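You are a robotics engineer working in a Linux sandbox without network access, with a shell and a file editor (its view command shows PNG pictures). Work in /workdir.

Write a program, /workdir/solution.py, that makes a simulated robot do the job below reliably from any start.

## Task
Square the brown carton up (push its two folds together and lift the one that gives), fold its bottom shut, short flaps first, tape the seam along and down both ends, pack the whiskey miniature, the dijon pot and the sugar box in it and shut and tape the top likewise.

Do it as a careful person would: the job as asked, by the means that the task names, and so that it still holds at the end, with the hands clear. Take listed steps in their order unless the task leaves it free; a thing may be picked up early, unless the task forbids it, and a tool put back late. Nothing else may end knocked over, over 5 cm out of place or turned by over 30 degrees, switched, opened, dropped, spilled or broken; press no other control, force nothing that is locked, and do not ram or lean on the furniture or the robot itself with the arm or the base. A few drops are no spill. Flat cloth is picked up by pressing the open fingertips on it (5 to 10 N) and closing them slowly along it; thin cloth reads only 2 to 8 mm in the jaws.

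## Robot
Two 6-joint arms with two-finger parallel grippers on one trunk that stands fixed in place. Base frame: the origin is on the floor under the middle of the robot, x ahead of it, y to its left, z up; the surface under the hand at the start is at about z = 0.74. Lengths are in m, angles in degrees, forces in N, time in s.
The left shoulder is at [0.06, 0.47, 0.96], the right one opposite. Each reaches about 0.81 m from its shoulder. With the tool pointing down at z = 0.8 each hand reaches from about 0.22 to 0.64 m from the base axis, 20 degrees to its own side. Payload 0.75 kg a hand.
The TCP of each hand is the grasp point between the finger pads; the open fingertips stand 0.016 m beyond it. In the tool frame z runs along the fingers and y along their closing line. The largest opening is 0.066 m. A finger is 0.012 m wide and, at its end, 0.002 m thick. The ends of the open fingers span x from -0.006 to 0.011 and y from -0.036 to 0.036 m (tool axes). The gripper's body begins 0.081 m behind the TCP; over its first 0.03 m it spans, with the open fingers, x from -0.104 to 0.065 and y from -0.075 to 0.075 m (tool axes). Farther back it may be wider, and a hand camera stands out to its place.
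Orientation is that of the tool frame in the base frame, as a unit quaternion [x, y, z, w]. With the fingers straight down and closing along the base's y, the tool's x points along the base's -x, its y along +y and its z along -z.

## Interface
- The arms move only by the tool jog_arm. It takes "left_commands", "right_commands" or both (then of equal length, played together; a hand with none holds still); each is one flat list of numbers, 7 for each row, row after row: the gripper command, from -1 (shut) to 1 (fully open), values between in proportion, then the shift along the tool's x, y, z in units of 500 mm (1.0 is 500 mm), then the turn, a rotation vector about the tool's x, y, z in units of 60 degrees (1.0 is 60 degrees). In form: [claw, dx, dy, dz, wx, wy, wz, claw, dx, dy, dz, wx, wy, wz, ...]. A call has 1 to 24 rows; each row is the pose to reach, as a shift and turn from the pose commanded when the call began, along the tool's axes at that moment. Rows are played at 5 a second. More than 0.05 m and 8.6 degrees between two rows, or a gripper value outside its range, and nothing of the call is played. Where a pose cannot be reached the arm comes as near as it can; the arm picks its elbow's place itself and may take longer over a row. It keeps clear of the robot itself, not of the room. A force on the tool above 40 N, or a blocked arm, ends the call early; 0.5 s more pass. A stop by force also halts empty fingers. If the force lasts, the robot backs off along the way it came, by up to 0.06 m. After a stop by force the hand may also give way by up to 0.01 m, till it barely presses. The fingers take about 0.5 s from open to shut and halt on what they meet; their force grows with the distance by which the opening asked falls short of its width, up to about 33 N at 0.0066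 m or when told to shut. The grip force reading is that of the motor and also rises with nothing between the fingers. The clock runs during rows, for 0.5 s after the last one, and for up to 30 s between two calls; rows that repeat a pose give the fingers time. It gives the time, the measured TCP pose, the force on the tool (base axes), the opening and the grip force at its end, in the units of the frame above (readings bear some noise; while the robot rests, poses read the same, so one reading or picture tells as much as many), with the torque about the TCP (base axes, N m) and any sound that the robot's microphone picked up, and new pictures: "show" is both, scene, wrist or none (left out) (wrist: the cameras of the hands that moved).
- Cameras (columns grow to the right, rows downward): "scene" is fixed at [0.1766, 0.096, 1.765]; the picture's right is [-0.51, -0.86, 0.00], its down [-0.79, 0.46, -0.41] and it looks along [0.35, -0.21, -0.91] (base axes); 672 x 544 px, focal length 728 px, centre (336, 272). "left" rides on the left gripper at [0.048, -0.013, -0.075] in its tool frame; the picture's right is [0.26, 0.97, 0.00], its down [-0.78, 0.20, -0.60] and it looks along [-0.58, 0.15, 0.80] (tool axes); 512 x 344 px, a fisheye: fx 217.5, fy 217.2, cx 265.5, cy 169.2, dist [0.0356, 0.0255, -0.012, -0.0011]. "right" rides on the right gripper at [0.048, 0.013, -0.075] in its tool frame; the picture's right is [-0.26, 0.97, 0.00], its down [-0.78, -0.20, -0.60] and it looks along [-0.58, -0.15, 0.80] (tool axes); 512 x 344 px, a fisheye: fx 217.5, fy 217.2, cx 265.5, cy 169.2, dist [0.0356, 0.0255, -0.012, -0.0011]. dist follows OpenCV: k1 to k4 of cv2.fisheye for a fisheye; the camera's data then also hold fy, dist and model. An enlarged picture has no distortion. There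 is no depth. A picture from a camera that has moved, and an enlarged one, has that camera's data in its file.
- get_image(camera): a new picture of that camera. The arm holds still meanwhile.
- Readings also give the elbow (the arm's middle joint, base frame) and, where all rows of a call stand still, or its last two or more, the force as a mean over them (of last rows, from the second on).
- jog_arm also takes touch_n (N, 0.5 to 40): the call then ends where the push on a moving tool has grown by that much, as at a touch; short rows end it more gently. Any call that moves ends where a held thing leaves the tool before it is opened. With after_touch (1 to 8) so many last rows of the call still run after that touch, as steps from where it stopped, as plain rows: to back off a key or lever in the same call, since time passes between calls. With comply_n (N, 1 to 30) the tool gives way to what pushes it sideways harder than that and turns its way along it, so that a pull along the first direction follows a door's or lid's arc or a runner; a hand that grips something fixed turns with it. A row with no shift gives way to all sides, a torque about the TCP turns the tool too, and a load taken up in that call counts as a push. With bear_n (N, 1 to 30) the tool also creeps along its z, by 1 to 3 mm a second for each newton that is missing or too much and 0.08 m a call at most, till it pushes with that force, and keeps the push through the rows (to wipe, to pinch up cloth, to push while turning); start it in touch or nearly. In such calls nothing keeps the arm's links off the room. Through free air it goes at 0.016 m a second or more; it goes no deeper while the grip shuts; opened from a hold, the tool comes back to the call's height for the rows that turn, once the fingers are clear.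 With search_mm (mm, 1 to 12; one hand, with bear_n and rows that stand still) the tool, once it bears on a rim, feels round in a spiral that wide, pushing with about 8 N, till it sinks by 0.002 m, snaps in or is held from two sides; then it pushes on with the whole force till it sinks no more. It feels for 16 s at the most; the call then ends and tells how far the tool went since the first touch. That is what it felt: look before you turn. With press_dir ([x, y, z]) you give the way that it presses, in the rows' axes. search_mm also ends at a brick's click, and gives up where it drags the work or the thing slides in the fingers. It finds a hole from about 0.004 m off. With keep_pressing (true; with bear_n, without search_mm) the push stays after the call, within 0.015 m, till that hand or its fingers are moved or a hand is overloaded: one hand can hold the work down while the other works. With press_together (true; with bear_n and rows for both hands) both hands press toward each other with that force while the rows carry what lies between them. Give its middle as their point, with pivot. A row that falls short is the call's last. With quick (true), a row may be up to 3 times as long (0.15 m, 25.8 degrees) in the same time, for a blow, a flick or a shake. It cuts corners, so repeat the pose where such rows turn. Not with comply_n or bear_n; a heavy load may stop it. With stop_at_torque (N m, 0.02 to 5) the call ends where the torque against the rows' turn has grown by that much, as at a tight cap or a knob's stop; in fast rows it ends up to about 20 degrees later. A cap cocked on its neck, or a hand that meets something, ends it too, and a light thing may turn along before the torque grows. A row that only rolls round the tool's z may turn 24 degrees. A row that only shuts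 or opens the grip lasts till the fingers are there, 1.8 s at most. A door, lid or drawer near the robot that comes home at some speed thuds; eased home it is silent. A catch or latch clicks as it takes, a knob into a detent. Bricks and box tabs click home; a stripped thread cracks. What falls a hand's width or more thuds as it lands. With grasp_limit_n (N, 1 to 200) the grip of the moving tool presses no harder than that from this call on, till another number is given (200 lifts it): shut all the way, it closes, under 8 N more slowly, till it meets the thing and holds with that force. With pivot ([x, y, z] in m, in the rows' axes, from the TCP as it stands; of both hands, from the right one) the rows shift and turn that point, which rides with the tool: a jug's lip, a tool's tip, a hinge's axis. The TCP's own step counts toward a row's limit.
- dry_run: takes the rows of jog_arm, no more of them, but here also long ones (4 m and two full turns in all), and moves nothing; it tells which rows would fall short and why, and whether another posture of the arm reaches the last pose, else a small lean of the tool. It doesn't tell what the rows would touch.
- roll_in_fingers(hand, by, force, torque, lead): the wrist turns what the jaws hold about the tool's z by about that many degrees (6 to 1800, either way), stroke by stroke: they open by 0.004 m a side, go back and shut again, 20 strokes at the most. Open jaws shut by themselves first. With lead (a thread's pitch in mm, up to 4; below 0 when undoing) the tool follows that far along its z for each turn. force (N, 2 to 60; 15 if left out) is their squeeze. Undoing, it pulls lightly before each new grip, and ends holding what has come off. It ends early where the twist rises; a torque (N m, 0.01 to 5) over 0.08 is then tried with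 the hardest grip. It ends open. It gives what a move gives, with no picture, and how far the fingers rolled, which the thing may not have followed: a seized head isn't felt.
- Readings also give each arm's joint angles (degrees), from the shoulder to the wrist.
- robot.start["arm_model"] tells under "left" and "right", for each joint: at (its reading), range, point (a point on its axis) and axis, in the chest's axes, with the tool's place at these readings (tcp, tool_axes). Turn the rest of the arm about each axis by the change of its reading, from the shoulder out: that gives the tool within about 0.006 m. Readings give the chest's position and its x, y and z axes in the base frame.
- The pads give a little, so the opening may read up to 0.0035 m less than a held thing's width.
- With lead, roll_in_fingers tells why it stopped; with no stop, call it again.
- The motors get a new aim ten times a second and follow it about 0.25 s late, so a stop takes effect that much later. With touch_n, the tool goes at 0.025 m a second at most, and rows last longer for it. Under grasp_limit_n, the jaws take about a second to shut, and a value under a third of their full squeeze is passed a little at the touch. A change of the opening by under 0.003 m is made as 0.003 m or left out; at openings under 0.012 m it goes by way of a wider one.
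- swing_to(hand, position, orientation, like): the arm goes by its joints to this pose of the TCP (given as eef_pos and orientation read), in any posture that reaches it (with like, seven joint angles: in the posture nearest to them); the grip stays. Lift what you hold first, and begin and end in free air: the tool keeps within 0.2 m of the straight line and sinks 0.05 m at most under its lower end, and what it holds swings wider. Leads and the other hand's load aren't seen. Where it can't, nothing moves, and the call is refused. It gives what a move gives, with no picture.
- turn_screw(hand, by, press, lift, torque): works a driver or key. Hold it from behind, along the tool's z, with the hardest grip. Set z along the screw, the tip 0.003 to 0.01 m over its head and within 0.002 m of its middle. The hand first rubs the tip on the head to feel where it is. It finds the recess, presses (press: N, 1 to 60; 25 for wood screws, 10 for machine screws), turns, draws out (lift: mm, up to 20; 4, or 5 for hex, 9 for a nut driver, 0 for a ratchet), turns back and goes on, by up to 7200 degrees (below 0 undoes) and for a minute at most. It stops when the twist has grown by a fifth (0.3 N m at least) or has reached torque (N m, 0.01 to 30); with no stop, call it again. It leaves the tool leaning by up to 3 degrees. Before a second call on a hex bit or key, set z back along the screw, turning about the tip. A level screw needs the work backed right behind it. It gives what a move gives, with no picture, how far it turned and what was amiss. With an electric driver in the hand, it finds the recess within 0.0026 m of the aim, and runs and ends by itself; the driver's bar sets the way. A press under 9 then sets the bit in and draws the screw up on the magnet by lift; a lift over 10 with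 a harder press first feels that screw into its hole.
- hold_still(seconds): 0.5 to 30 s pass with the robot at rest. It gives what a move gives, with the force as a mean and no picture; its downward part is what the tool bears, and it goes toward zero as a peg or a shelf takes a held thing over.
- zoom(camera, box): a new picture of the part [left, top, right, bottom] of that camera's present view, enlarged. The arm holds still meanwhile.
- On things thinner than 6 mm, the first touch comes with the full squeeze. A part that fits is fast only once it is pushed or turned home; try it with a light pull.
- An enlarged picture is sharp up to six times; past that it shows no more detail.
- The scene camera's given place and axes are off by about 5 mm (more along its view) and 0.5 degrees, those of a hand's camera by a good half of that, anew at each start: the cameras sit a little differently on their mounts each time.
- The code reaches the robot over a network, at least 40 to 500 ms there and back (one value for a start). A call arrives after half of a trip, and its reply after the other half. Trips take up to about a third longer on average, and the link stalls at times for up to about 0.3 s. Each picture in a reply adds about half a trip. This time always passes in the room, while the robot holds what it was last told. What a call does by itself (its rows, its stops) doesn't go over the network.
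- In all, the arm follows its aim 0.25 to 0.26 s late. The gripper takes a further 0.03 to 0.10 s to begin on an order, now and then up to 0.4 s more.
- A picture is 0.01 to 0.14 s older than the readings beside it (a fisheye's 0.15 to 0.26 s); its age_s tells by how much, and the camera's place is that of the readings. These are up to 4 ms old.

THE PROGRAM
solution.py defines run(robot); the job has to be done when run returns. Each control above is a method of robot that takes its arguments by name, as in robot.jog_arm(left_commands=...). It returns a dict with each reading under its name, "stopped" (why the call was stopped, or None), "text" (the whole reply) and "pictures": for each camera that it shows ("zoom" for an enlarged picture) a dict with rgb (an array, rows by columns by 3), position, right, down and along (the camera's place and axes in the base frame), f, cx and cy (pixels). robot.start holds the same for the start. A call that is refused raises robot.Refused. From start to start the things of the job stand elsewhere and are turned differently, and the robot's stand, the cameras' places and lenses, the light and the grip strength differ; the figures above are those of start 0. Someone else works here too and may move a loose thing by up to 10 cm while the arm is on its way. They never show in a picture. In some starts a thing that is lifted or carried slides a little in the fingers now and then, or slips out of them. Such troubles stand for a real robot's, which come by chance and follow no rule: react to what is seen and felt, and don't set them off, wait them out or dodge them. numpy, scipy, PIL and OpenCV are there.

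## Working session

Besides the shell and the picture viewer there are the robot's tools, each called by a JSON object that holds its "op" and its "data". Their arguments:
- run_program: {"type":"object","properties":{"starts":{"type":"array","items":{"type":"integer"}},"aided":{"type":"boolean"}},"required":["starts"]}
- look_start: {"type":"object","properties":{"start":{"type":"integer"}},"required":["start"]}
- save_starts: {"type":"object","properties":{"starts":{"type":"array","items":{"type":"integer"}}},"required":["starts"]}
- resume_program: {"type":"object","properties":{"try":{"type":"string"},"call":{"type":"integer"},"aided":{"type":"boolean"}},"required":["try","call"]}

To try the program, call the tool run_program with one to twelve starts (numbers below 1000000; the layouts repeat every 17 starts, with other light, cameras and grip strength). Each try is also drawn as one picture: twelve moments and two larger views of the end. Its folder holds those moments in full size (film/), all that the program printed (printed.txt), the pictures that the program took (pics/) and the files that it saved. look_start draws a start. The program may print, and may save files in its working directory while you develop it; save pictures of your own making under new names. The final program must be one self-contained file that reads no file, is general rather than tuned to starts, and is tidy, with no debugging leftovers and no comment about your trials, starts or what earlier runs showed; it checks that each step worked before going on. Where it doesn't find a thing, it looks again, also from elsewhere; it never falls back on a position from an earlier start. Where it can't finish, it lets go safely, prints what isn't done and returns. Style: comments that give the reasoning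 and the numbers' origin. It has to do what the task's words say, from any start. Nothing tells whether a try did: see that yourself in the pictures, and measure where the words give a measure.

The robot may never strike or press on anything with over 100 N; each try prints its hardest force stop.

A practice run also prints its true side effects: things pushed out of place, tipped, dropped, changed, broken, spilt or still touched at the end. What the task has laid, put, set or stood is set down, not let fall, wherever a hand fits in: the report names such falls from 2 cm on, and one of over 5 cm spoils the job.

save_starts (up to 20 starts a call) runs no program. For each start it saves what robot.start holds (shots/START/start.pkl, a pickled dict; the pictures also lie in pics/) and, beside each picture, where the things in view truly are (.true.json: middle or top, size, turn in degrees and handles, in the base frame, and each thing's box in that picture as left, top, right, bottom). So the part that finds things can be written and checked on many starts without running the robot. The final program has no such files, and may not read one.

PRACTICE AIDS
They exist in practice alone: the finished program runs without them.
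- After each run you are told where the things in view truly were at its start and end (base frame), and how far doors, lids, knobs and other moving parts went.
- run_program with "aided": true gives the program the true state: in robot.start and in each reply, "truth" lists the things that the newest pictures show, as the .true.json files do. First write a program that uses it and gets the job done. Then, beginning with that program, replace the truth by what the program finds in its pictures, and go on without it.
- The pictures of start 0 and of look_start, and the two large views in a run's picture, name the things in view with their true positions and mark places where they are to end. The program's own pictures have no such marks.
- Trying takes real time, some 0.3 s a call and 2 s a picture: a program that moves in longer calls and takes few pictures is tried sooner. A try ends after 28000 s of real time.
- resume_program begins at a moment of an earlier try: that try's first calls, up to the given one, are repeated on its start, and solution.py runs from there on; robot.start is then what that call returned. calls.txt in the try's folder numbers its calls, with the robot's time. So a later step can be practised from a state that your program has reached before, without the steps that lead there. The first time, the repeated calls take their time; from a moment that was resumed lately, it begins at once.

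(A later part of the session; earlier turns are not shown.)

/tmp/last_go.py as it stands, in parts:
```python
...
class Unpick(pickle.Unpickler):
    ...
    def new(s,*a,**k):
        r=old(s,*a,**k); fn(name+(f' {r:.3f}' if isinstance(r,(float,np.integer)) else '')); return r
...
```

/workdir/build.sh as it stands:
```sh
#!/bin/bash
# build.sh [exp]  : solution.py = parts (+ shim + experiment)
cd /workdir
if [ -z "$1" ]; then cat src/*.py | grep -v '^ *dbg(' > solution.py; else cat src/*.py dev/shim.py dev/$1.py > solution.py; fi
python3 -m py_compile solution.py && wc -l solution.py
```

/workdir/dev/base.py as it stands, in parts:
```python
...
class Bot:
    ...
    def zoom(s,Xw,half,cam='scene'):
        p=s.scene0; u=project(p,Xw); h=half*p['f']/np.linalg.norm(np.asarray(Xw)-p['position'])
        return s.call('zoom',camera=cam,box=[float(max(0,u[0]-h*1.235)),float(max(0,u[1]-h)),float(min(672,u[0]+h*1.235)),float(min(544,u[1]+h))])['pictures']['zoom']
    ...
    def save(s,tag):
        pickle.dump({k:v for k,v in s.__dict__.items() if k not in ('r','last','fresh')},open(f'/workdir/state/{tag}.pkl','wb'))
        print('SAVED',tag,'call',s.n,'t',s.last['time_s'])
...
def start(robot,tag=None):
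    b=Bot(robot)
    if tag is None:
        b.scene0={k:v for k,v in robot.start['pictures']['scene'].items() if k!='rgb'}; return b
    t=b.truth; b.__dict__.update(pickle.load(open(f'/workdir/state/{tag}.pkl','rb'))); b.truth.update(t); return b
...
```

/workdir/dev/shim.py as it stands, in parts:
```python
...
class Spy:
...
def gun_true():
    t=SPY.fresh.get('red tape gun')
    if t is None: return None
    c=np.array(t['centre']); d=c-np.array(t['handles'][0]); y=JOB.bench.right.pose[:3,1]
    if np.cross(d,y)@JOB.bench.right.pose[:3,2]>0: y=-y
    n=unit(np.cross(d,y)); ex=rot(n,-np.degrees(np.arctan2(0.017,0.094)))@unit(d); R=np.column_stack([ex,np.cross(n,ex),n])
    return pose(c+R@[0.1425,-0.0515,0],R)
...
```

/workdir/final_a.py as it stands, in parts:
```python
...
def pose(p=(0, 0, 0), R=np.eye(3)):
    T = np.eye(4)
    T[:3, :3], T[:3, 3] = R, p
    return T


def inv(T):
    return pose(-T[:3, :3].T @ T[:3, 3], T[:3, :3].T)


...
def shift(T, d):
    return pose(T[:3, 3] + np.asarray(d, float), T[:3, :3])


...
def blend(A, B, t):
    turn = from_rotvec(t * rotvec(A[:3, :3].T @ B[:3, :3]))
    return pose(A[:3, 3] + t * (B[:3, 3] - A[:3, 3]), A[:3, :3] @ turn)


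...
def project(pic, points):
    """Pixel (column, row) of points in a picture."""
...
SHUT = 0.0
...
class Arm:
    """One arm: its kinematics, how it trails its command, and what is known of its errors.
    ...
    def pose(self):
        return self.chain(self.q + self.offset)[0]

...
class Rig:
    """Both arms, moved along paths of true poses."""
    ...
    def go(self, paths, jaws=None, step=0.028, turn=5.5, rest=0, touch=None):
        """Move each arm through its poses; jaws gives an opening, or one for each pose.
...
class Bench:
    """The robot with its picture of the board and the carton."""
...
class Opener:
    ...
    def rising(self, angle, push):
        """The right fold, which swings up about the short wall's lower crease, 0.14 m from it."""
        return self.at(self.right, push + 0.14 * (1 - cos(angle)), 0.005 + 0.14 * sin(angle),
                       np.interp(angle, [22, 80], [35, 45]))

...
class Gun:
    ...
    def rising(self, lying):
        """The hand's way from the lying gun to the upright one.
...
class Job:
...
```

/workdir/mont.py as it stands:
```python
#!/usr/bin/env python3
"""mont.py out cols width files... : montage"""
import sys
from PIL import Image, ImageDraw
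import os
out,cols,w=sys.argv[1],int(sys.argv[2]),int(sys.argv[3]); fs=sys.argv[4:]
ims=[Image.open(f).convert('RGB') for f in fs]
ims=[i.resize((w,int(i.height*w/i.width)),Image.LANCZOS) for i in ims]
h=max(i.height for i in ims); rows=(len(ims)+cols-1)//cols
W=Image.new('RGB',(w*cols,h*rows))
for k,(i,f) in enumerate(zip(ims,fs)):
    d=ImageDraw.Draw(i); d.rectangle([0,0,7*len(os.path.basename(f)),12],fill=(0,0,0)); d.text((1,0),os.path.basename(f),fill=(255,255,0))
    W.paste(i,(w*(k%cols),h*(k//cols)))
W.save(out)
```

View /workdir/v/a.png

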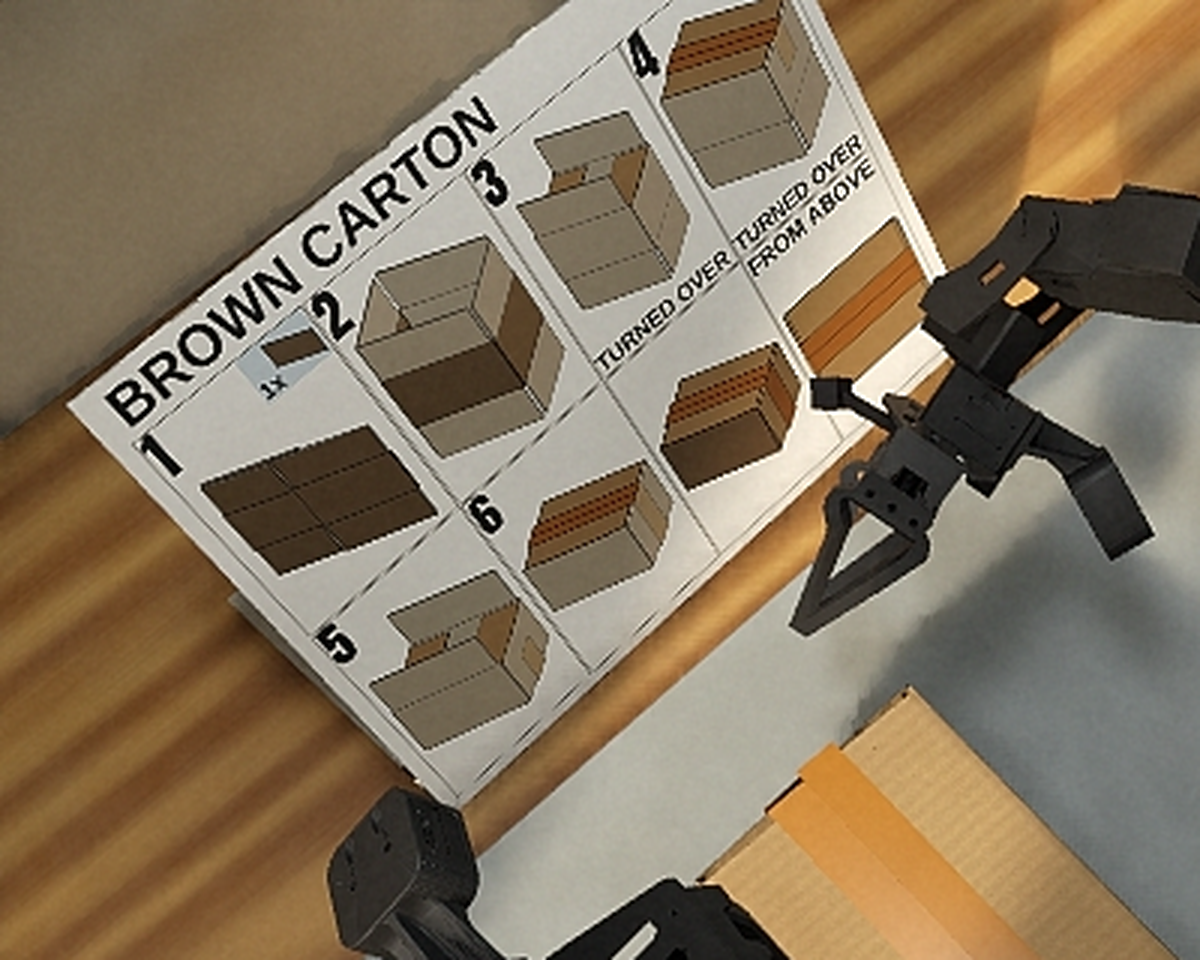

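```bash
cd /workdir && grep -l "gun slipped" runs/*/printed.txt | tr '\n' ' '; echo; for d in $(grep -l "gun slipped" runs/1[0-9][0-9]*/printed.txt | xargs -n1 dirname); do echo "== $d"; [ -f $d/log.txt ] && grep -B3 -m2 "left the tool" $d/log.txt | cut -c1-150; done; cat src/f_sight.py src/g_bench.py
```

```text
runs/099_start3/printed.txt runs/109_start5/printed.txt runs/123_start105/printed.txt runs/140_start203/printed.txt runs/141_start211/printed.txt 
== runs/109_start5
  gun 0.49  # 396
  measure # 397 true [-5 -1  2] [ 0 -2 -1] est [-1 -3  0] [ 0 -2 -2] roller err [ 8 -5  4] o 0.0216
  settle 0.003 # 399 true [-5 -1  2] [ 0 -2  0] est [-4 -3  0] [ 0 -2 -2] roller err [ 8 -4  1] o 0.0216
  [stop] 417 stopped in row 14 (right hand): the held thing left the tool; the commanded pose is now the measured one
== runs/123_start105
D5#328 t=502
  inspect l0.80 r0.84 s0.69 skew 2 [88, 88, 51, 54] # 348 true [ 0.408 -0.062  0.873] yaw -0.8 err [-1. -3.  1.] -0.0 backB=51 backT=1 backW=92 frontB
D6#349 t=534
  [stop] 364 stopped in row 9 (right hand): the held thing left the tool; the commanded pose is now the measured one
== runs/140_start203
== runs/141_start211


class Sight:
    """Where the carton is, and how far off the cameras and the arms' readings are.

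    The readings of the joints are off by constant angles and each camera sits a
    little askew. Every picture of the carton tells something about all of
    these, so they are estimated together in one Kalman filter.
    """

    SLOTS = {'scene': 6, 'left': 12, 'right': 24}  # after the carton's six; a hand has mount, then joints
    # The outline of the open fingertips, as the left camera sees it on the plane of their ends (tool x, y).
    FINGERS = [[(0.001, -0.0545), (0.007, -0.0383), (0.007, -0.0336), (-0.0025, -0.0335), (-0.02, -0.0397)],
               [(0.003, 0.0545), (0.0073, 0.0368), (0.007, 0.033), (-0.0025, 0.0333), (-0.02, 0.045)]]

    def __init__(self, rig):
        self.rig = rig
        self.arms = {arm.name: arm for arm in rig.arms}
        self.mount = {camera: np.eye(4) for camera in self.SLOTS}
        self.eye = np.array(rig.robot.start['pictures']['scene']['position'])
        self.carton = np.eye(4)
        # The spreads follow the robot's description, with room for its worse cases.
        hand = [0.003] * 3 + [0.35] * 3 + [1.2, 0.7, 0.8, 3.5, 2.5, 2.5]
        self.cov = np.diag(np.square([0] * 6 + [0.007] * 3 + [0.6] * 3 + hand + hand))

    def expect(self, T, shift_by, turn_by):
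        """The carton has been moved to about T, give or take these along and about the base's axes."""
        self.carton = T
        self.cov[:6], self.cov[:, :6] = 0, 0
        self.cov[:6, :6] = np.diag(np.square([*shift_by, *turn_by]))

    def picture(self, camera):
        """A new picture, with the camera put where it truly is."""
        pic = self.rig.call('get_image', camera=camera)['pictures'][camera]
        pic = {**pic, **{key: np.array(pic[key]) for key in ('position', 'right', 'down', 'along')}}
        arm = self.arms.get(camera)
        return self.corrected({'camera': camera, 'raw': pic, **({'q': arm.q, 'reading': arm.reading} if arm else {})})

    def corrected(self, pic):
        T, arm = self.mount[pic['camera']], self.arms.get(pic['camera'])
        if arm:
            pic = {**pic, 'chain': arm.chain(pic['q'] + arm.offset)}
            T = pic['chain'][0] @ T @ inv(pic['reading'])
        return {**pic, **moved(pic['raw'], T)}

    def effects(self, pic):
        """How each unknown shifts and turns the carton as this picture shows it."""
        tool, *joints = pic.get('chain', (np.eye(4), [], []))
        axes = tool[:3, :3].T
        hinges = [(axis, pic['position']) for axis in axes] + list(zip(*joints))
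        columns = [[*axis, 0, 0, 0] for axis in axes]
        columns += [[*np.radians(np.cross(axis, self.carton[:3, 3] - point)), *axis] for axis, point in hinges]
        H = np.eye(6, len(self.cov))
        first = self.SLOTS[pic['camera']]
        H[:, first:first + len(columns)] = -np.transpose(columns)
        return H

    def learn_mount(self, pic):
        """The open fingertips are in every picture of a hand's camera and show how it sits."""
        arm, first = self.arms[pic['camera']], self.SLOTS[pic['camera']]
        lines = [(np.array([*a, FINGERTIP]), np.array([*b, FINGERTIP]))
                 for outline in np.multiply(self.FINGERS, [1, arm.out[1]]) for a, b in zip(outline, outline[1:])]
        along = [(a + t * (b - a), unit(b - a)) for a, b in lines for t in np.linspace(0.15, 0.85, 8)]
        points, tangents = np.transpose(along, (1, 0, 2))
        pic = self.corrected(pic)
        in_tool = moved(pic, inv(pic['chain'][0]))

        def model(x, _):
            return moved(in_tool, twist(x, CAMERA)), points, tangents, np.ones(len(points), bool)

        edges, spread = Edges(pic), np.array([0.003] * 3 + [0.05] * 3)
        x, quality = fit(edges, model, np.zeros(6), spread, 10)
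        if quality > 0.7:
            # A turn of the camera looks like a shift at the fingertips; the filter sorts them out.
            H = np.zeros((3, len(self.cov)))
            H[:, first:first + 6] = np.hstack([np.eye(3), np.radians(np.cross(np.eye(3), FINGERTIP * Z - CAMERA)).T])
            noise = doubt(edges, model, x, spread)[:3, :3] + 0.0005**2 * np.eye(3)
            self.absorb(lambda: (x[:3], H), noise, rounds=1)

    def learn(self, pic, plates, shape=(), spread=()):
        """Fit the carton in a picture and take in the result.

        plates(shape) gives its panels; the shape is fitted along, within its
        spread. False if the picture does not show the carton as expected.
        """
        pic = self.corrected(pic)
        if pic['camera'] in self.arms:
            # The offsets change a little with the posture, so older pictures count for less.
            joints = self.SLOTS[pic['camera']] + 6 + np.arange(6)
            self.cov[joints, joints] += 0.06**2
        H = self.effects(pic)
        floor = np.diag(np.square([0.001] * 3 + [0.3] * 3))  # what is left after a full calibration
        expected = H @ self.cov @ H.T + floor
        root = np.linalg.cholesky(expected)

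        def shown(x):
            return twist(root @ x[:6], self.carton[:3, 3]) @ self.carton

        def model(x, hide):
            return (pic, *carton_wire(shown(x), plates(x[6:]), pic['position'] if hide else None))

        edges = Edges(pic, colours(pic)['brown'])
        spread = np.array([1.2] * 6 + list(spread))
        scale = pic['f'] / norm(self.carton[:3, 3] - pic['position'])
        blur = np.clip(1.2 * scale * np.sqrt(np.trace(expected[:3, :3])), 6, 30)
        x, quality = fit(edges, model, [0] * 6 + list(shape), spread, blur, tries=4 if blur > 20 else 2)
        dbg(quality=quality)
        cov = doubt(edges, model, x, spread)
        seen, noise = root @ x[:6], root @ cov[:6, :6] @ root.T + floor
        # 35 is far out for the chi-square of six numbers.
        if quality < 0.45 or seen @ np.linalg.solve(expected + noise, seen) > 35:
            return False
        from_camera = inv(camera_pose(pic)) @ shown(x)

        def measure():
            now = self.corrected(pic)
            T = camera_pose(now) @ from_camera
            misfit = [*(T[:3, 3] - self.carton[:3, 3]), *rotvec(T[:3, :3] @ self.carton[:3, :3].T)]
            return np.array(misfit), self.effects(now)

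        self.absorb(measure, noise)
        return True

    def agreement(self, views, T, plates):
        """How much of such a carton's outline lies on edges, less how much does not; views are (picture, edges)."""
        total = 0.0
        for pic, edges in views:
            pixels, tangents, _ = wire(lambda *_: (pic, *carton_wire(T, plates, pic['position'])), None)
            total += (edges.support(pixels, tangents, 2.5) - 0.45).sum()
        return total

    def search(self, pic, plates, near):
        """Look for the carton within 0.12 m of the pose near, at any slant; gives the match and the pose."""
        edges, best = Edges(pic, colours(pic)['brown']), (-1.0, near)
        steps = np.mgrid[-0.12:0.121:0.004, -0.12:0.121:0.004, :1].reshape(3, -1).T
        for turn in range(-44, 45, 4):
            T = about(near, near[:3, 3], Z, turn)
            points, tangents, seen = carton_wire(T, plates, pic['position'])
            points, tangents = points[seen][::2], tangents[seen][::2]
            score = edges.support(project(pic, points + steps[:, None]),
                                  project(pic, points + 0.001 * tangents) - project(pic, points), 2.5).mean(1)
            best = max(best, (score.max(), shift(T, steps[score.argmax()])), key=lambda b: b[0])
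        return best

    def absorb(self, measure, noise, rounds=3):
        """A Kalman update; it is repeated since a wrist can be off by more than a linear step."""
        total = np.zeros(len(self.cov))
        for _ in range(rounds):
            misfit, H = measure()
            gain = self.cov @ H.T @ np.linalg.inv(H @ self.cov @ H.T + noise)
            step = gain @ (misfit + H @ total) - total
            self.amend(step)
            total += step
        self.cov -= gain @ H @ self.cov
        self.cov = (self.cov + self.cov.T) / 2

    def amend(self, d):
        self.carton = twist(d[:6], self.carton[:3, 3]) @ self.carton
        for camera, i in self.SLOTS.items():
            arm = self.arms.get(camera)
            middle = CAMERA if arm else self.eye
            self.mount[camera] = twist(d[i:i + 6], middle) @ self.mount[camera]
            if arm:
                # The arm stays where it is; only its goal is now known better.
                arm.offset = arm.offset + d[i + 6:i + 12]
                arm.goal_q = arm.goal_q + d[i + 6:i + 12]
                arm.goal = arm.chain(arm.goal_q)[0]


# ---------------------------------------------------------------------------
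# The bench: what lies where, and looking after it
# ---------------------------------------------------------------------------

class Bench:
    """The robot with its picture of the board and the carton."""

    # Out of the scene camera's way. The left hand stays in front of its shoulder: a wall is beyond.
    REST = {'left': pose([0.28, 0.45, 1.1], DOWN), 'right': pose([0.25, -0.72, 1.1], rot(Z, -30) @ DOWN)}

    def __init__(self, robot):
        self.rig = Rig(robot)
        self.left, self.right = self.arms = self.rig.arms
        self.sight = Sight(self.rig)
        self.board = None
        self.flat = True
        self.skew = 0.0
        self.upper, self.lower = dict.fromkeys(SIDE_OF, 0.0), 0.0  # the flaps' angles
        self.turning = None  # during a turn: the pose, skew and flaps that it should end with

    @property
    def carton(self):
        """The carton's pose; the small tilt that it has, or seems to have, is left out."""
        T = self.sight.carton
        return pose(T[:3, 3], rot(Z, heading(T[:3, 0])) @ (np.eye(3) if T[2, 2] > 0.7 else rot(X, 90)))

    @property
    def top(self):
        """The pose of the middle of the upper seam."""
        return shift(self.carton, (HINGE_LONG + CARD / 2) * Z)

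    def plates(self, shape=None):
        if self.flat:
            return flat_panels()
        skew, *upper = [self.skew, *self.upper.values()] if shape is None else shape
        return panels(skew, upper, [self.lower] * 4)

    def place(self, y, z):
        """The place to work at: in easy reach, on the board, and with room for the gun before the leaflet."""
        bx, by = self.board[:2, 3]
        return np.array([np.clip(0.41, bx - 0.075, bx + 0.02), min(y, by + BOARD_HALF[1] - 0.095), z])

    def station(self, height):
        """The carton's pose for taping, worked out from the arms' geometry.

        Far out it is turned right, so that the right arm is not stretched at the far end;
        close in it is turned left, so that its forearm does not run out of roll at the near end.
        """
        x = self.place(0, 0)[0]
        y, turn = (np.interp(x, [0.367, 0.427], ends) for ends in ([-0.045, -0.07], [5, -4]))
        return pose(self.place(y, BOARD + height), rot(Z, turn))

    def is_at(self, T):
        distance, angle = apart(self.carton, T)
        return distance < 0.018 and angle < 5

    def rest(self, *arms):
        self.rig.travel({arm: self.REST[arm.name] for arm in arms or self.arms})

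    def overviews(self):
        """Pictures of the whole bench: the scene camera's, then the hands' from on high."""
        self.rest()
        yield self.sight.picture('scene')
        for arm, y in ((self.right, -0.25), (self.left, -0.1), (self.right, -0.1)):
            self.rig.travel({arm: arm.viewing(np.array([0.42, y, BOARD]), 0.42 * Z + 0.08 * arm.out)})
            yield self.sight.picture(arm.name)
            self.rest(arm)

    def find_flat(self):
        """Find the board and the flat carton on it afresh."""
        for pic in self.overviews():
            board, on_rim = find_rectangle(pic, BOARD, BOARD_HALF, 'grey', 'brown', range(-6, 7, 2))
            flat, on_edge = find_rectangle(pic, BOARD + 0.008, (HINGE_LONG + FLAP, FOLD), 'brown', 'grey',
                                           range(-45, 46, 3))
            self.sight.expect(shift(flat, -0.008 * Z), [0.015, 0.015, 0.0007], [0.2, 0.2, 2.5])
            if on_rim > 0.25 and on_edge > 0.35 and self.sight.learn(pic, self.plates):
                self.board = board
                return
        raise Trouble('the flat carton is not to be seen on the board')

    def calibrate(self):
        """Each hand looks at the flat carton in four postures; that tells the errors of its readings."""
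        for _ in range(3):
            self.find_flat()
            before, pics = self.sight.carton, []
            for arm in self.arms:
                for side, back, up, spin in ((0.1, 0.05, 0.3, 0), (0.16, -0.03, 0.28, 60),
                                             (0.06, 0.12, 0.27, -45), (0.22, 0.1, 0.3, 20)):
                    view = arm.viewing(before[:3, 3], side * arm.out - back * X + up * Z, -spin * arm.out[1])
                    self.rig.travel({arm: view}, {arm: OPEN}, height=0.9)
                    pics.append(self.sight.picture(arm.name))
                self.rest(arm)
            # A carton that was moved meanwhile would be taken for an error of the arm.
            self.find_flat()
            if apart(before, self.sight.carton)[0] > 0.012:
                continue
            for pic in pics[::2]:
                self.sight.learn_mount(pic)
            taken = [pic['camera'] for pic in pics if self.sight.learn(pic, self.plates)]
            if min(taken.count(arm.name) for arm in self.arms) >= 2:
                return self.find_flat()
        raise Trouble("the hands' cameras do not agree on where the carton is")

    @staticmethod
    def lying(skew):
        """The pose of the carton that lies on a long wall, in the frame that it had when flat."""
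        return pose([0, 0.07 - SHORT * sin(skew), CARD / 2 + SHORT * cos(skew)], rot(Z, -90) @ rot(X, 90))

    def find_lying(self, F):
        """See how far the carton has come open from lying flat at F: square, part of the way, or not at all."""
        self.rest()
        pic = self.sight.picture('scene')
        self.flat = False
        found = {skew: self.sight.search(pic, self.plates([skew, 0, 0, 0, 0]), F @ self.lying(skew))
                 for skew in range(3, 90, 7)}
        self.skew = max(found, key=lambda skew: found[skew][0])
        self.flat = self.skew > 80
        self.expect(found[self.skew][1])

    def expect(self, T, by=0.008, turn=3.0):
        """The carton has been put at about T."""
        self.sight.expect(T, [by, by, 0.0007 if self.flat else 0.002], [0.2, 0.2, turn] if self.flat else [1, 1, turn])

    def assume(self, T, skew, upper, lower):
        self.skew, self.upper, self.lower = skew, upper, lower
        self.expect(T)

    def look_again(self):
        """After trouble the carton may have been pushed aside, and a turn may or may not have come off."""
        if self.flat:
            return
        if self.turning:
            pic, found = self.sight.picture('scene'), []
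            for T, *shape in ((self.carton, self.skew, self.upper, self.lower), self.turning):
                self.assume(T, *shape)
                found.append((*self.sight.search(pic, self.plates(), T), *shape))
            self.assume(*max(found, key=lambda f: f[0])[1:])
        self.inspect()

    def glance(self, cameras, swing=8):
        """Take in pictures from where the cameras are; returns those that show the carton as expected."""
        shape, spread = ([], []) if self.flat else ([self.skew, *self.upper.values()], [3] + [swing] * 4)
        pics = [self.sight.picture(camera) for camera in cameras]
        return [pic for pic in pics if self.sight.learn(pic, self.plates, shape, spread)]

    def inspect(self, *arms):
        """Look at the carton from both sides, and measure its place, its skew and its flaps."""
        arms = arms or self.arms
        for attempt in range(3):
            middle = self.carton[:3, 3] + 0.03 * Z
            self.rig.travel({arm: arm.viewing(middle, 0.16 * arm.out + (0.06 * attempt - 0.05) * X + 0.25 * Z)
                             for arm in arms}, dict.fromkeys(arms, OPEN))
            self.expect(self.sight.carton, 0.008 * (1 + attempt))
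            pics = self.glance([arm.name for arm in arms] + ['scene'], swing=12)
            if sum(pic['camera'] != 'scene' for pic in pics) >= (len(arms) if attempt == 0 else 1):
                return self.measure(pics)
            pic = self.sight.picture(arms[0].name)
            if attempt == 0:
                self.rest(*arms)
                pic = self.sight.picture('scene')
            self.expect(self.sight.search(pic, self.plates(), self.carton)[1])
        raise Trouble('the carton is not to be seen as it should be')

    def measure(self, pics):
        """Try each flap through its whole swing, and the skew, against the pictures."""
        views = [(pic, Edges(pic, colours(pic)['brown'])) for pic in map(self.sight.corrected, pics)]
        if not self.flat:
            shape = [self.skew, *self.upper.values()]
            for i, values in enumerate([self.skew + np.arange(-12, 13)] + [np.arange(-120, 131, 3)] * 4):
                if i in (1, 2) and min(shape[3:]) > 35:
                    continue  # the short flaps are under the long ones
                # Where the pictures tell little, what was expected decides.
                shape[i] = max(values, key=lambda v: self.sight.agreement(
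                    views, self.sight.carton, self.plates(shape[:i] + [v] + shape[i + 1:])) - 0.05 * abs(v - shape[i]))
            self.skew, self.upper = shape[0], dict(zip(SIDE_OF, shape[1:]))
        return [pic for pic, _ in views]
```

```bash
cd /workdir && cat > dev/exp.py <<'E'
def run(robot):
    global SPY,JOB
    SPY=Spy(robot); JOB=type('J',(),{})(); JOB.bench=type('B',(),{})(); JOB.bench.right=a=Arm('right',robot.start)
    r=SPY.get_image(camera='scene'); print(SPY.fresh.get('red tape gun'))
    G=gun_true(); print(robot.start['text'][:200]); print(a.pose, a.opening)
    if G is not None: print(inv(G)@a.pose)
    from PIL import Image
    p=project({**r['pictures']['scene'],**{k:np.array(r['pictures']['scene'][k]) for k in ('position','right','down','along')}},a.pose[:3,3])
    box=[int(np.clip(p[0]-70,0,530)),int(np.clip(p[1]-70,0,400))]; SPY.zoom(camera='scene',box=box+[box[0]+140,box[1]+140])
    SPY.get_image(camera='right'); SPY.get_image(camera='left')
E
./build.sh exp; ls runs | grep -E '^135'; cat runs/135_start118/log.txt | grep '^D'; sed -n 405,420p runs/109_start5/calls.txt | tr '\n' ';'
```

```text
2448 solution.py
135_start118
135_start119
135_start120
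135_start121
135_start122
135_start123
135_start124
135_start125
D0#71 t=102
D1#178 t=265
D2#263 t=421
D3#285 t=462
D4#307 t=496
D5#333 t=533
D6#353 t=563
D7#440 t=745
D8#466 t=795
D9#508 t=866
D10#670 t=1127
D11#753 t=1277
D12#843 t=1458
D13#851 t=1473
D14#858 t=1483
405 640.9 s jog_arm;406 645.3 s jog_arm;407 646.2 s jog_arm;408 647.0 s jog_arm;409 649.1 s jog_arm;410 650.1 s jog_arm;411 652.0 s jog_arm;412 657.2 s jog_arm;413 662.1 s jog_arm;414 665.2 s jog_arm;415 667.6 s jog_arm;416 668.9 s jog_arm;417 672.9 s jog_arm;418 674.8 s jog_arm;419 675.8 s jog_arm;420 676.9 s jog_arm;
```

{"op": "resume_program", "data": {"try": "141_start211", "call": 816, "aided": true}}

```text
start 211: the program ran to its end; ended at 1359 s after 4 calls; force stops 0; side effects: parcel gun is still touched; picture: runs/142_start211/film.png
truly, at the start (base frame, m): brown carton middle [0.372, -0.195, 0.754], turned -90.0 degrees; whiskey miniature middle [0.413, 0.083, 0.792], turned -80.0 degrees; brown carton inside top [0.327, -0.195, 0.825], turned -90.0 degrees; dijon pot middle [0.268, 0.078, 0.785], turned -80.0 degrees; sugar box middle [0.512, 0.064, 0.791], turned 2.0 degrees; brown carton left wall middle [0.372, -0.165, 0.76], turned to 2.0 degrees (shut 90.0, open 0.0); brown carton left bottom flap middle [0.29, -0.165, 0.76], turned to 0.0 degrees (shut 90.0, open 0.0); brown carton front bottom flap middle [0.286, -0.195, 0.754], turned to 0.0 degrees (shut 90.0, open 0.0); brown carton back wall middle [0.372, -0.335, 0.763], turned to 178.0 degrees (shut 90.0, open 0.0); brown carton back bottom flap middle [0.286, -0.335, 0.763], turned to 0.0 degrees (shut 90.0, open 0.0); grey packing board middle [0.397, -0.265, 0.746], turned -90.0 degrees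; brown carton left top flap middle [0.455, -0.165, 0.76], turned to 0.0 degrees (shut 90.0, open 0.0); brown carton front top flap middle [0.458, -0.195, 0.754], turned to 0.0 degrees (shut 90.0, open 0.0); brown carton back top flap middle [0.458, -0.335, 0.763], turned to 0.0 degrees (shut 90.0, open 0.0); carton leaflet middle [0.724, -0.23, 0.873], turned -89.0 degrees; red tape gun middle [0.396, -0.58, 0.781], turned 0.0 degrees
truly, at the end (base frame, m): brown carton middle [0.412, -0.141, 0.804], turned 179.0 degrees; brown carton back top flap middle [0.407, -0.033, 0.855], turned to 90.3 degrees (shut 90.0, open 0.0); brown carton back wall middle [0.408, 0.003, 0.804], turned to 92.6 degrees (shut 90.0, open 0.0); red tape gun middle [0.393, -0.267, 1.059], turned 58.0 degrees; brown carton left top flap middle [0.476, -0.071, 0.849], turned to 92.7 degrees (shut 90.0, open 0.0); brown carton right top flap middle [0.343, -0.066, 0.851], turned to 90.0 degrees (shut 90.0, open 0.0); brown carton front top flap middle [0.412, -0.105, 0.855], turned to 90.3 degrees (shut 90.0, open 0.0); brown carton left wall middle [0.511, -0.07, 0.804], turned to 87.4 degrees (shut 90.0, open 0.0); brown carton back bottom flap middle [0.407, -0.033, 0.754], turned to 90.0 degrees (shut 90.0, open 0.0); brown carton right wall middle [0.308, -0.067, 0.804], turned to 87.4 degrees (shut 90.0, open 0.0); grey packing board middle [0.397, -0.265, 0.746], turned -90.0 degrees; carton leaflet middle [0.724, -0.23, 0.873], turned -89.0 degrees
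truly, parts that move: brown carton left wall turns from 90 (shut) to 0 (open) degrees: 2 at the start, 2 to 135 on the way, 87.4 at the end; brown carton left bottom flap turns from 90 (shut) to 0 (open) degrees: 0 at the start, 0 to 164.4 on the way, 89.7 at the end; brown carton front bottom flap turns from 90 (shut) to 0 (open) degrees: 0 at the start, -0.4 to 90.4 on the way, 90 at the end; brown carton back wall turns from 90 (shut) to 0 (open) degrees: 178 at the start, 45 to 178 on the way, 92.6 at the end; brown carton back bottom flap turns from 90 (shut) to 0 (open) degrees: 0 at the start, 0 to 90.4 on the way, 90 at the end; brown carton left top flap turns from 90 (shut) to 0 (open) degrees: 0 at the start, -0.2 to 166.8 on the way, 92.7 at the end; brown carton front top flap turns from 90 (shut) to 0 (open) degrees: 0 at the start, -109.5 to 90.4 on the way, 90.3 at the end; brown carton back top flap turns from 90 (shut) to 0 (open) degrees: 0 at the start, -107.6 to 90.4 on the way, 90.3 at the end
{'name': 'red tape gun', 'centre': [0.393, -0.267, 1.058], 'size': [0.307, 0.125, 0.058], 'yaw': 58.0, 'tilt': 95, 'foot_top_z': [0.9, 1.217], 'handles': [[0.37, -0.275, 1.151]]}
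time_s: 1358.3
left_eef_pos: [0.4233, 0.0132, 0.9006]
left_orientation: [0.646, 0.616, -0.324, 0.313]
left_force: [10.9, -8.9, -4.4]
left_torque: [-0.02, -0.13, 0.25]
left_opening: 0.0659
left_gripper
[[-0.084  0.996  0.004  0.371]
 [-0.002 -0.004  1.    -0.266]
 [ 0.996  0.084  0.002  1.134]
 [ 0.     0.     0.     1.   ]] 0.0223
[[-0.996 -0.021  0.083 -0.219]
 [-0.021  1.     0.002  0.034]
 [-0.083 -0.    -0.997 -0.008]
 [ 0.     0.     0.     1.   ]]
```

```bash
cd /workdir && cat > dev/exp.py <<'E'
def run(robot):
    global SPY,JOB
    SPY=Spy(robot); JOB=Job.__new__(Job); JOB.bench=b=Bench.__new__(Bench); b.rig=rig=Rig(SPY); b.left,b.right=b.arms=rig.arms; a=b.right
    a.jaws=SHUT; a.holding='gun'
    g=Gun.__new__(Gun); way=[shift(T,0.004*Z) for T in g.rising(pose([0.53,-0.63,0.781]))[::-1]]
    A=a.goal; B=shift(way[0],(a.goal-way[0])[2,3]*Z); C=shift(way[0],0.01*Z)
    for T in [blend(A,B,0.5),B]+[blend(B,C,t) for t in (0.3,0.6,0.8,1)]+way[1:5]:
        try: rig.go({a:T})
        except Trouble as e: print(e)
        SPY.get_image(camera='scene'); G=gun_true()
        print(SPY.time,a.pose[:3,3],a.opening,a.force,G[:3,3],(inv(G)@a.pose)[:3,3])
        if a.opening<0.01: break
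E
./build.sh exp
```

```text
2450 solution.py
```

{"op": "resume_program", "data": {"try": "141_start211", "call": 816, "aided": true}}

```text
start 211: the program ran to its end; ended at 1369 s after 20 calls; force stops 0; side effects: parcel gun is still touched; picture: runs/143_start211/film.png
truly, at the start (base frame, m): brown carton middle [0.372, -0.195, 0.754], turned -90.0 degrees; whiskey miniature middle [0.413, 0.083, 0.792], turned -80.0 degrees; brown carton inside top [0.327, -0.195, 0.825], turned -90.0 degrees; dijon pot middle [0.268, 0.078, 0.785], turned -80.0 degrees; sugar box middle [0.512, 0.064, 0.791], turned 2.0 degrees; brown carton left wall middle [0.372, -0.165, 0.76], turned to 2.0 degrees (shut 90.0, open 0.0); brown carton left bottom flap middle [0.29, -0.165, 0.76], turned to 0.0 degrees (shut 90.0, open 0.0); brown carton front bottom flap middle [0.286, -0.195, 0.754], turned to 0.0 degrees (shut 90.0, open 0.0); brown carton back wall middle [0.372, -0.335, 0.763], turned to 178.0 degrees (shut 90.0, open 0.0); brown carton back bottom flap middle [0.286, -0.335, 0.763], turned to 0.0 degrees (shut 90.0, open 0.0); grey packing board middle [0.397, -0.265, 0.746], turned -90.0 degrees; brown carton left top flap middle [0.455, -0.165, 0.76], turned to 0.0 degrees (shut 90.0, open 0.0); brown carton front top flap middle [0.458, -0.195, 0.754], turned to 0.0 degrees (shut 90.0, open 0.0); brown carton back top flap middle [0.458, -0.335, 0.763], turned to 0.0 degrees (shut 90.0, open 0.0); carton leaflet middle [0.724, -0.23, 0.873], turned -89.0 degrees; red tape gun middle [0.396, -0.58, 0.781], turned 0.0 degrees
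truly, at the end (base frame, m): brown carton middle [0.412, -0.141, 0.804], turned 179.0 degrees; brown carton back top flap middle [0.407, -0.033, 0.855], turned to 90.3 degrees (shut 90.0, open 0.0); brown carton back wall middle [0.408, 0.003, 0.804], turned to 92.6 degrees (shut 90.0, open 0.0); red tape gun middle [0.454, -0.414, 0.899], turned -89.0 degrees; brown carton left top flap middle [0.476, -0.071, 0.849], turned to 92.7 degrees (shut 90.0, open 0.0); brown carton right top flap middle [0.343, -0.066, 0.851], turned to 90.0 degrees (shut 90.0, open 0.0); brown carton front top flap middle [0.412, -0.105, 0.855], turned to 90.3 degrees (shut 90.0, open 0.0); brown carton left wall middle [0.511, -0.07, 0.804], turned to 87.4 degrees (shut 90.0, open 0.0); brown carton back bottom flap middle [0.407, -0.033, 0.754], turned to 90.0 degrees (shut 90.0, open 0.0); brown carton right wall middle [0.308, -0.067, 0.804], turned to 87.4 degrees (shut 90.0, open 0.0); grey packing board middle [0.397, -0.265, 0.746], turned -90.0 degrees; carton leaflet middle [0.724, -0.23, 0.873], turned -89.0 degrees
truly, parts that move: brown carton left wall turns from 90 (shut) to 0 (open) degrees: 2 at the start, 2 to 87.4 on the way, 87.4 at the end; brown carton left bottom flap turns from 90 (shut) to 0 (open) degrees: 0 at the start, 0 to 0 on the way, 0 at the end; brown carton front bottom flap turns from 90 (shut) to 0 (open) degrees: 0 at the start, 0 to 0 on the way, 0 at the end; brown carton back wall turns from 90 (shut) to 0 (open) degrees: 178 at the start, 92.6 to 178 on the way, 92.6 at the end; brown carton back bottom flap turns from 90 (shut) to 0 (open) degrees: 0 at the start, 0 to 90 on the way, 90 at the end; brown carton left top flap turns from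 90 (shut) to 0 (open) degrees: 0 at the start, 0 to 92.7 on the way, 92.7 at the end; brown carton front top flap turns from 90 (shut) to 0 (open) degrees: 0 at the start, 0 to 90.3 on the way, 90.3 at the end; brown carton back top flap turns from 90 (shut) to 0 (open) degrees: 0 at the start, 0 to 90.3 on the way, 90.3 at the end
1359.7 [ 0.405 -0.352  1.13 ] 0.0221 [-9.   3.6 -5.9] [ 0.378 -0.342  0.91 ] [-0.219  0.034 -0.009]
1361.2 [ 0.436 -0.439  1.131] 0.0218 [-9.   5.3 -5.1] [ 0.402 -0.426  0.912] [-0.219  0.035 -0.009]
1362.3 [ 0.437 -0.44   1.095] 0.0218 [ 1.5 -0.9 -0.6] [ 0.403 -0.429  0.875] [-0.22   0.035 -0.008]
1363.3 [ 0.438 -0.44   1.056] 0.0218 [ 0.5 -0.9  0.2] [ 0.401 -0.429  0.836] [-0.22   0.035 -0.008]
1364.2 [ 0.437 -0.44   1.032] 0.0218 [ 2.1 -1.  -1.3] [ 0.4   -0.429  0.811] [-0.221  0.035 -0.008]
1365.1 [ 0.437 -0.439  1.006] 0.0218 [ 1.8 -1.4 -1.1] [ 0.404 -0.429  0.777] [-0.228  0.036 -0.009]
1366.0 [ 0.436 -0.421  0.991] 0.0216 [ 9.2 -4.  -4.8] [ 0.405 -0.428  0.762] [-0.228  0.035 -0.009]
1367.0 [ 0.436 -0.403  0.991] 0.0216 [ 9.2 -4.4  1. ] [ 0.406 -0.429  0.764] [-0.227  0.036 -0.009]
1367.8 [ 0.437 -0.385  0.989] 0.0216 [ 8.5 -2.   8.4] [ 0.404 -0.428  0.765] [-0.228  0.035 -0.008]
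1368.7 [ 0.438 -0.368  0.969] 0.0218 [ 7.9 -2.2 -0.7] [ 0.404 -0.479  0.771] [-0.226  0.036 -0.009]
```

```bash
cd /workdir && ls runs/142_start211/pics; python3 - <<'E'
from PIL import Image
import glob
ims=[Image.open(f).convert('RGB') for f in sorted(glob.glob('runs/142_start211/pics/*.png')) if 'zoom' in f]
ims.append(Image.open('runs/141_start211/pics/878_scene.png').crop((450,160,610,360)).resize((480,600),Image.LANCZOS))
ims.append(Image.open('runs/141_start211/pics/754_scene.png').crop((512,150,672,400)).resize((384,600),Image.LANCZOS))
W=Image.new('RGB',(sum(i.size[0] for i in ims),600)); x=0
for i in ims: W.paste(i,(x,0)); x+=i.size[0]
W.save('v/a.png')
E
python3 mont.py v/b.png 3 500 runs/142_start211/pics/*left.png runs/141_start211/pics/{814_right,908_right,915_right,925_right}.png
```

```text
879_scene.json
879_scene.png
880_zoom.json
880_zoom.png
881_right.json
881_right.png
882_left.json
882_left.png
```

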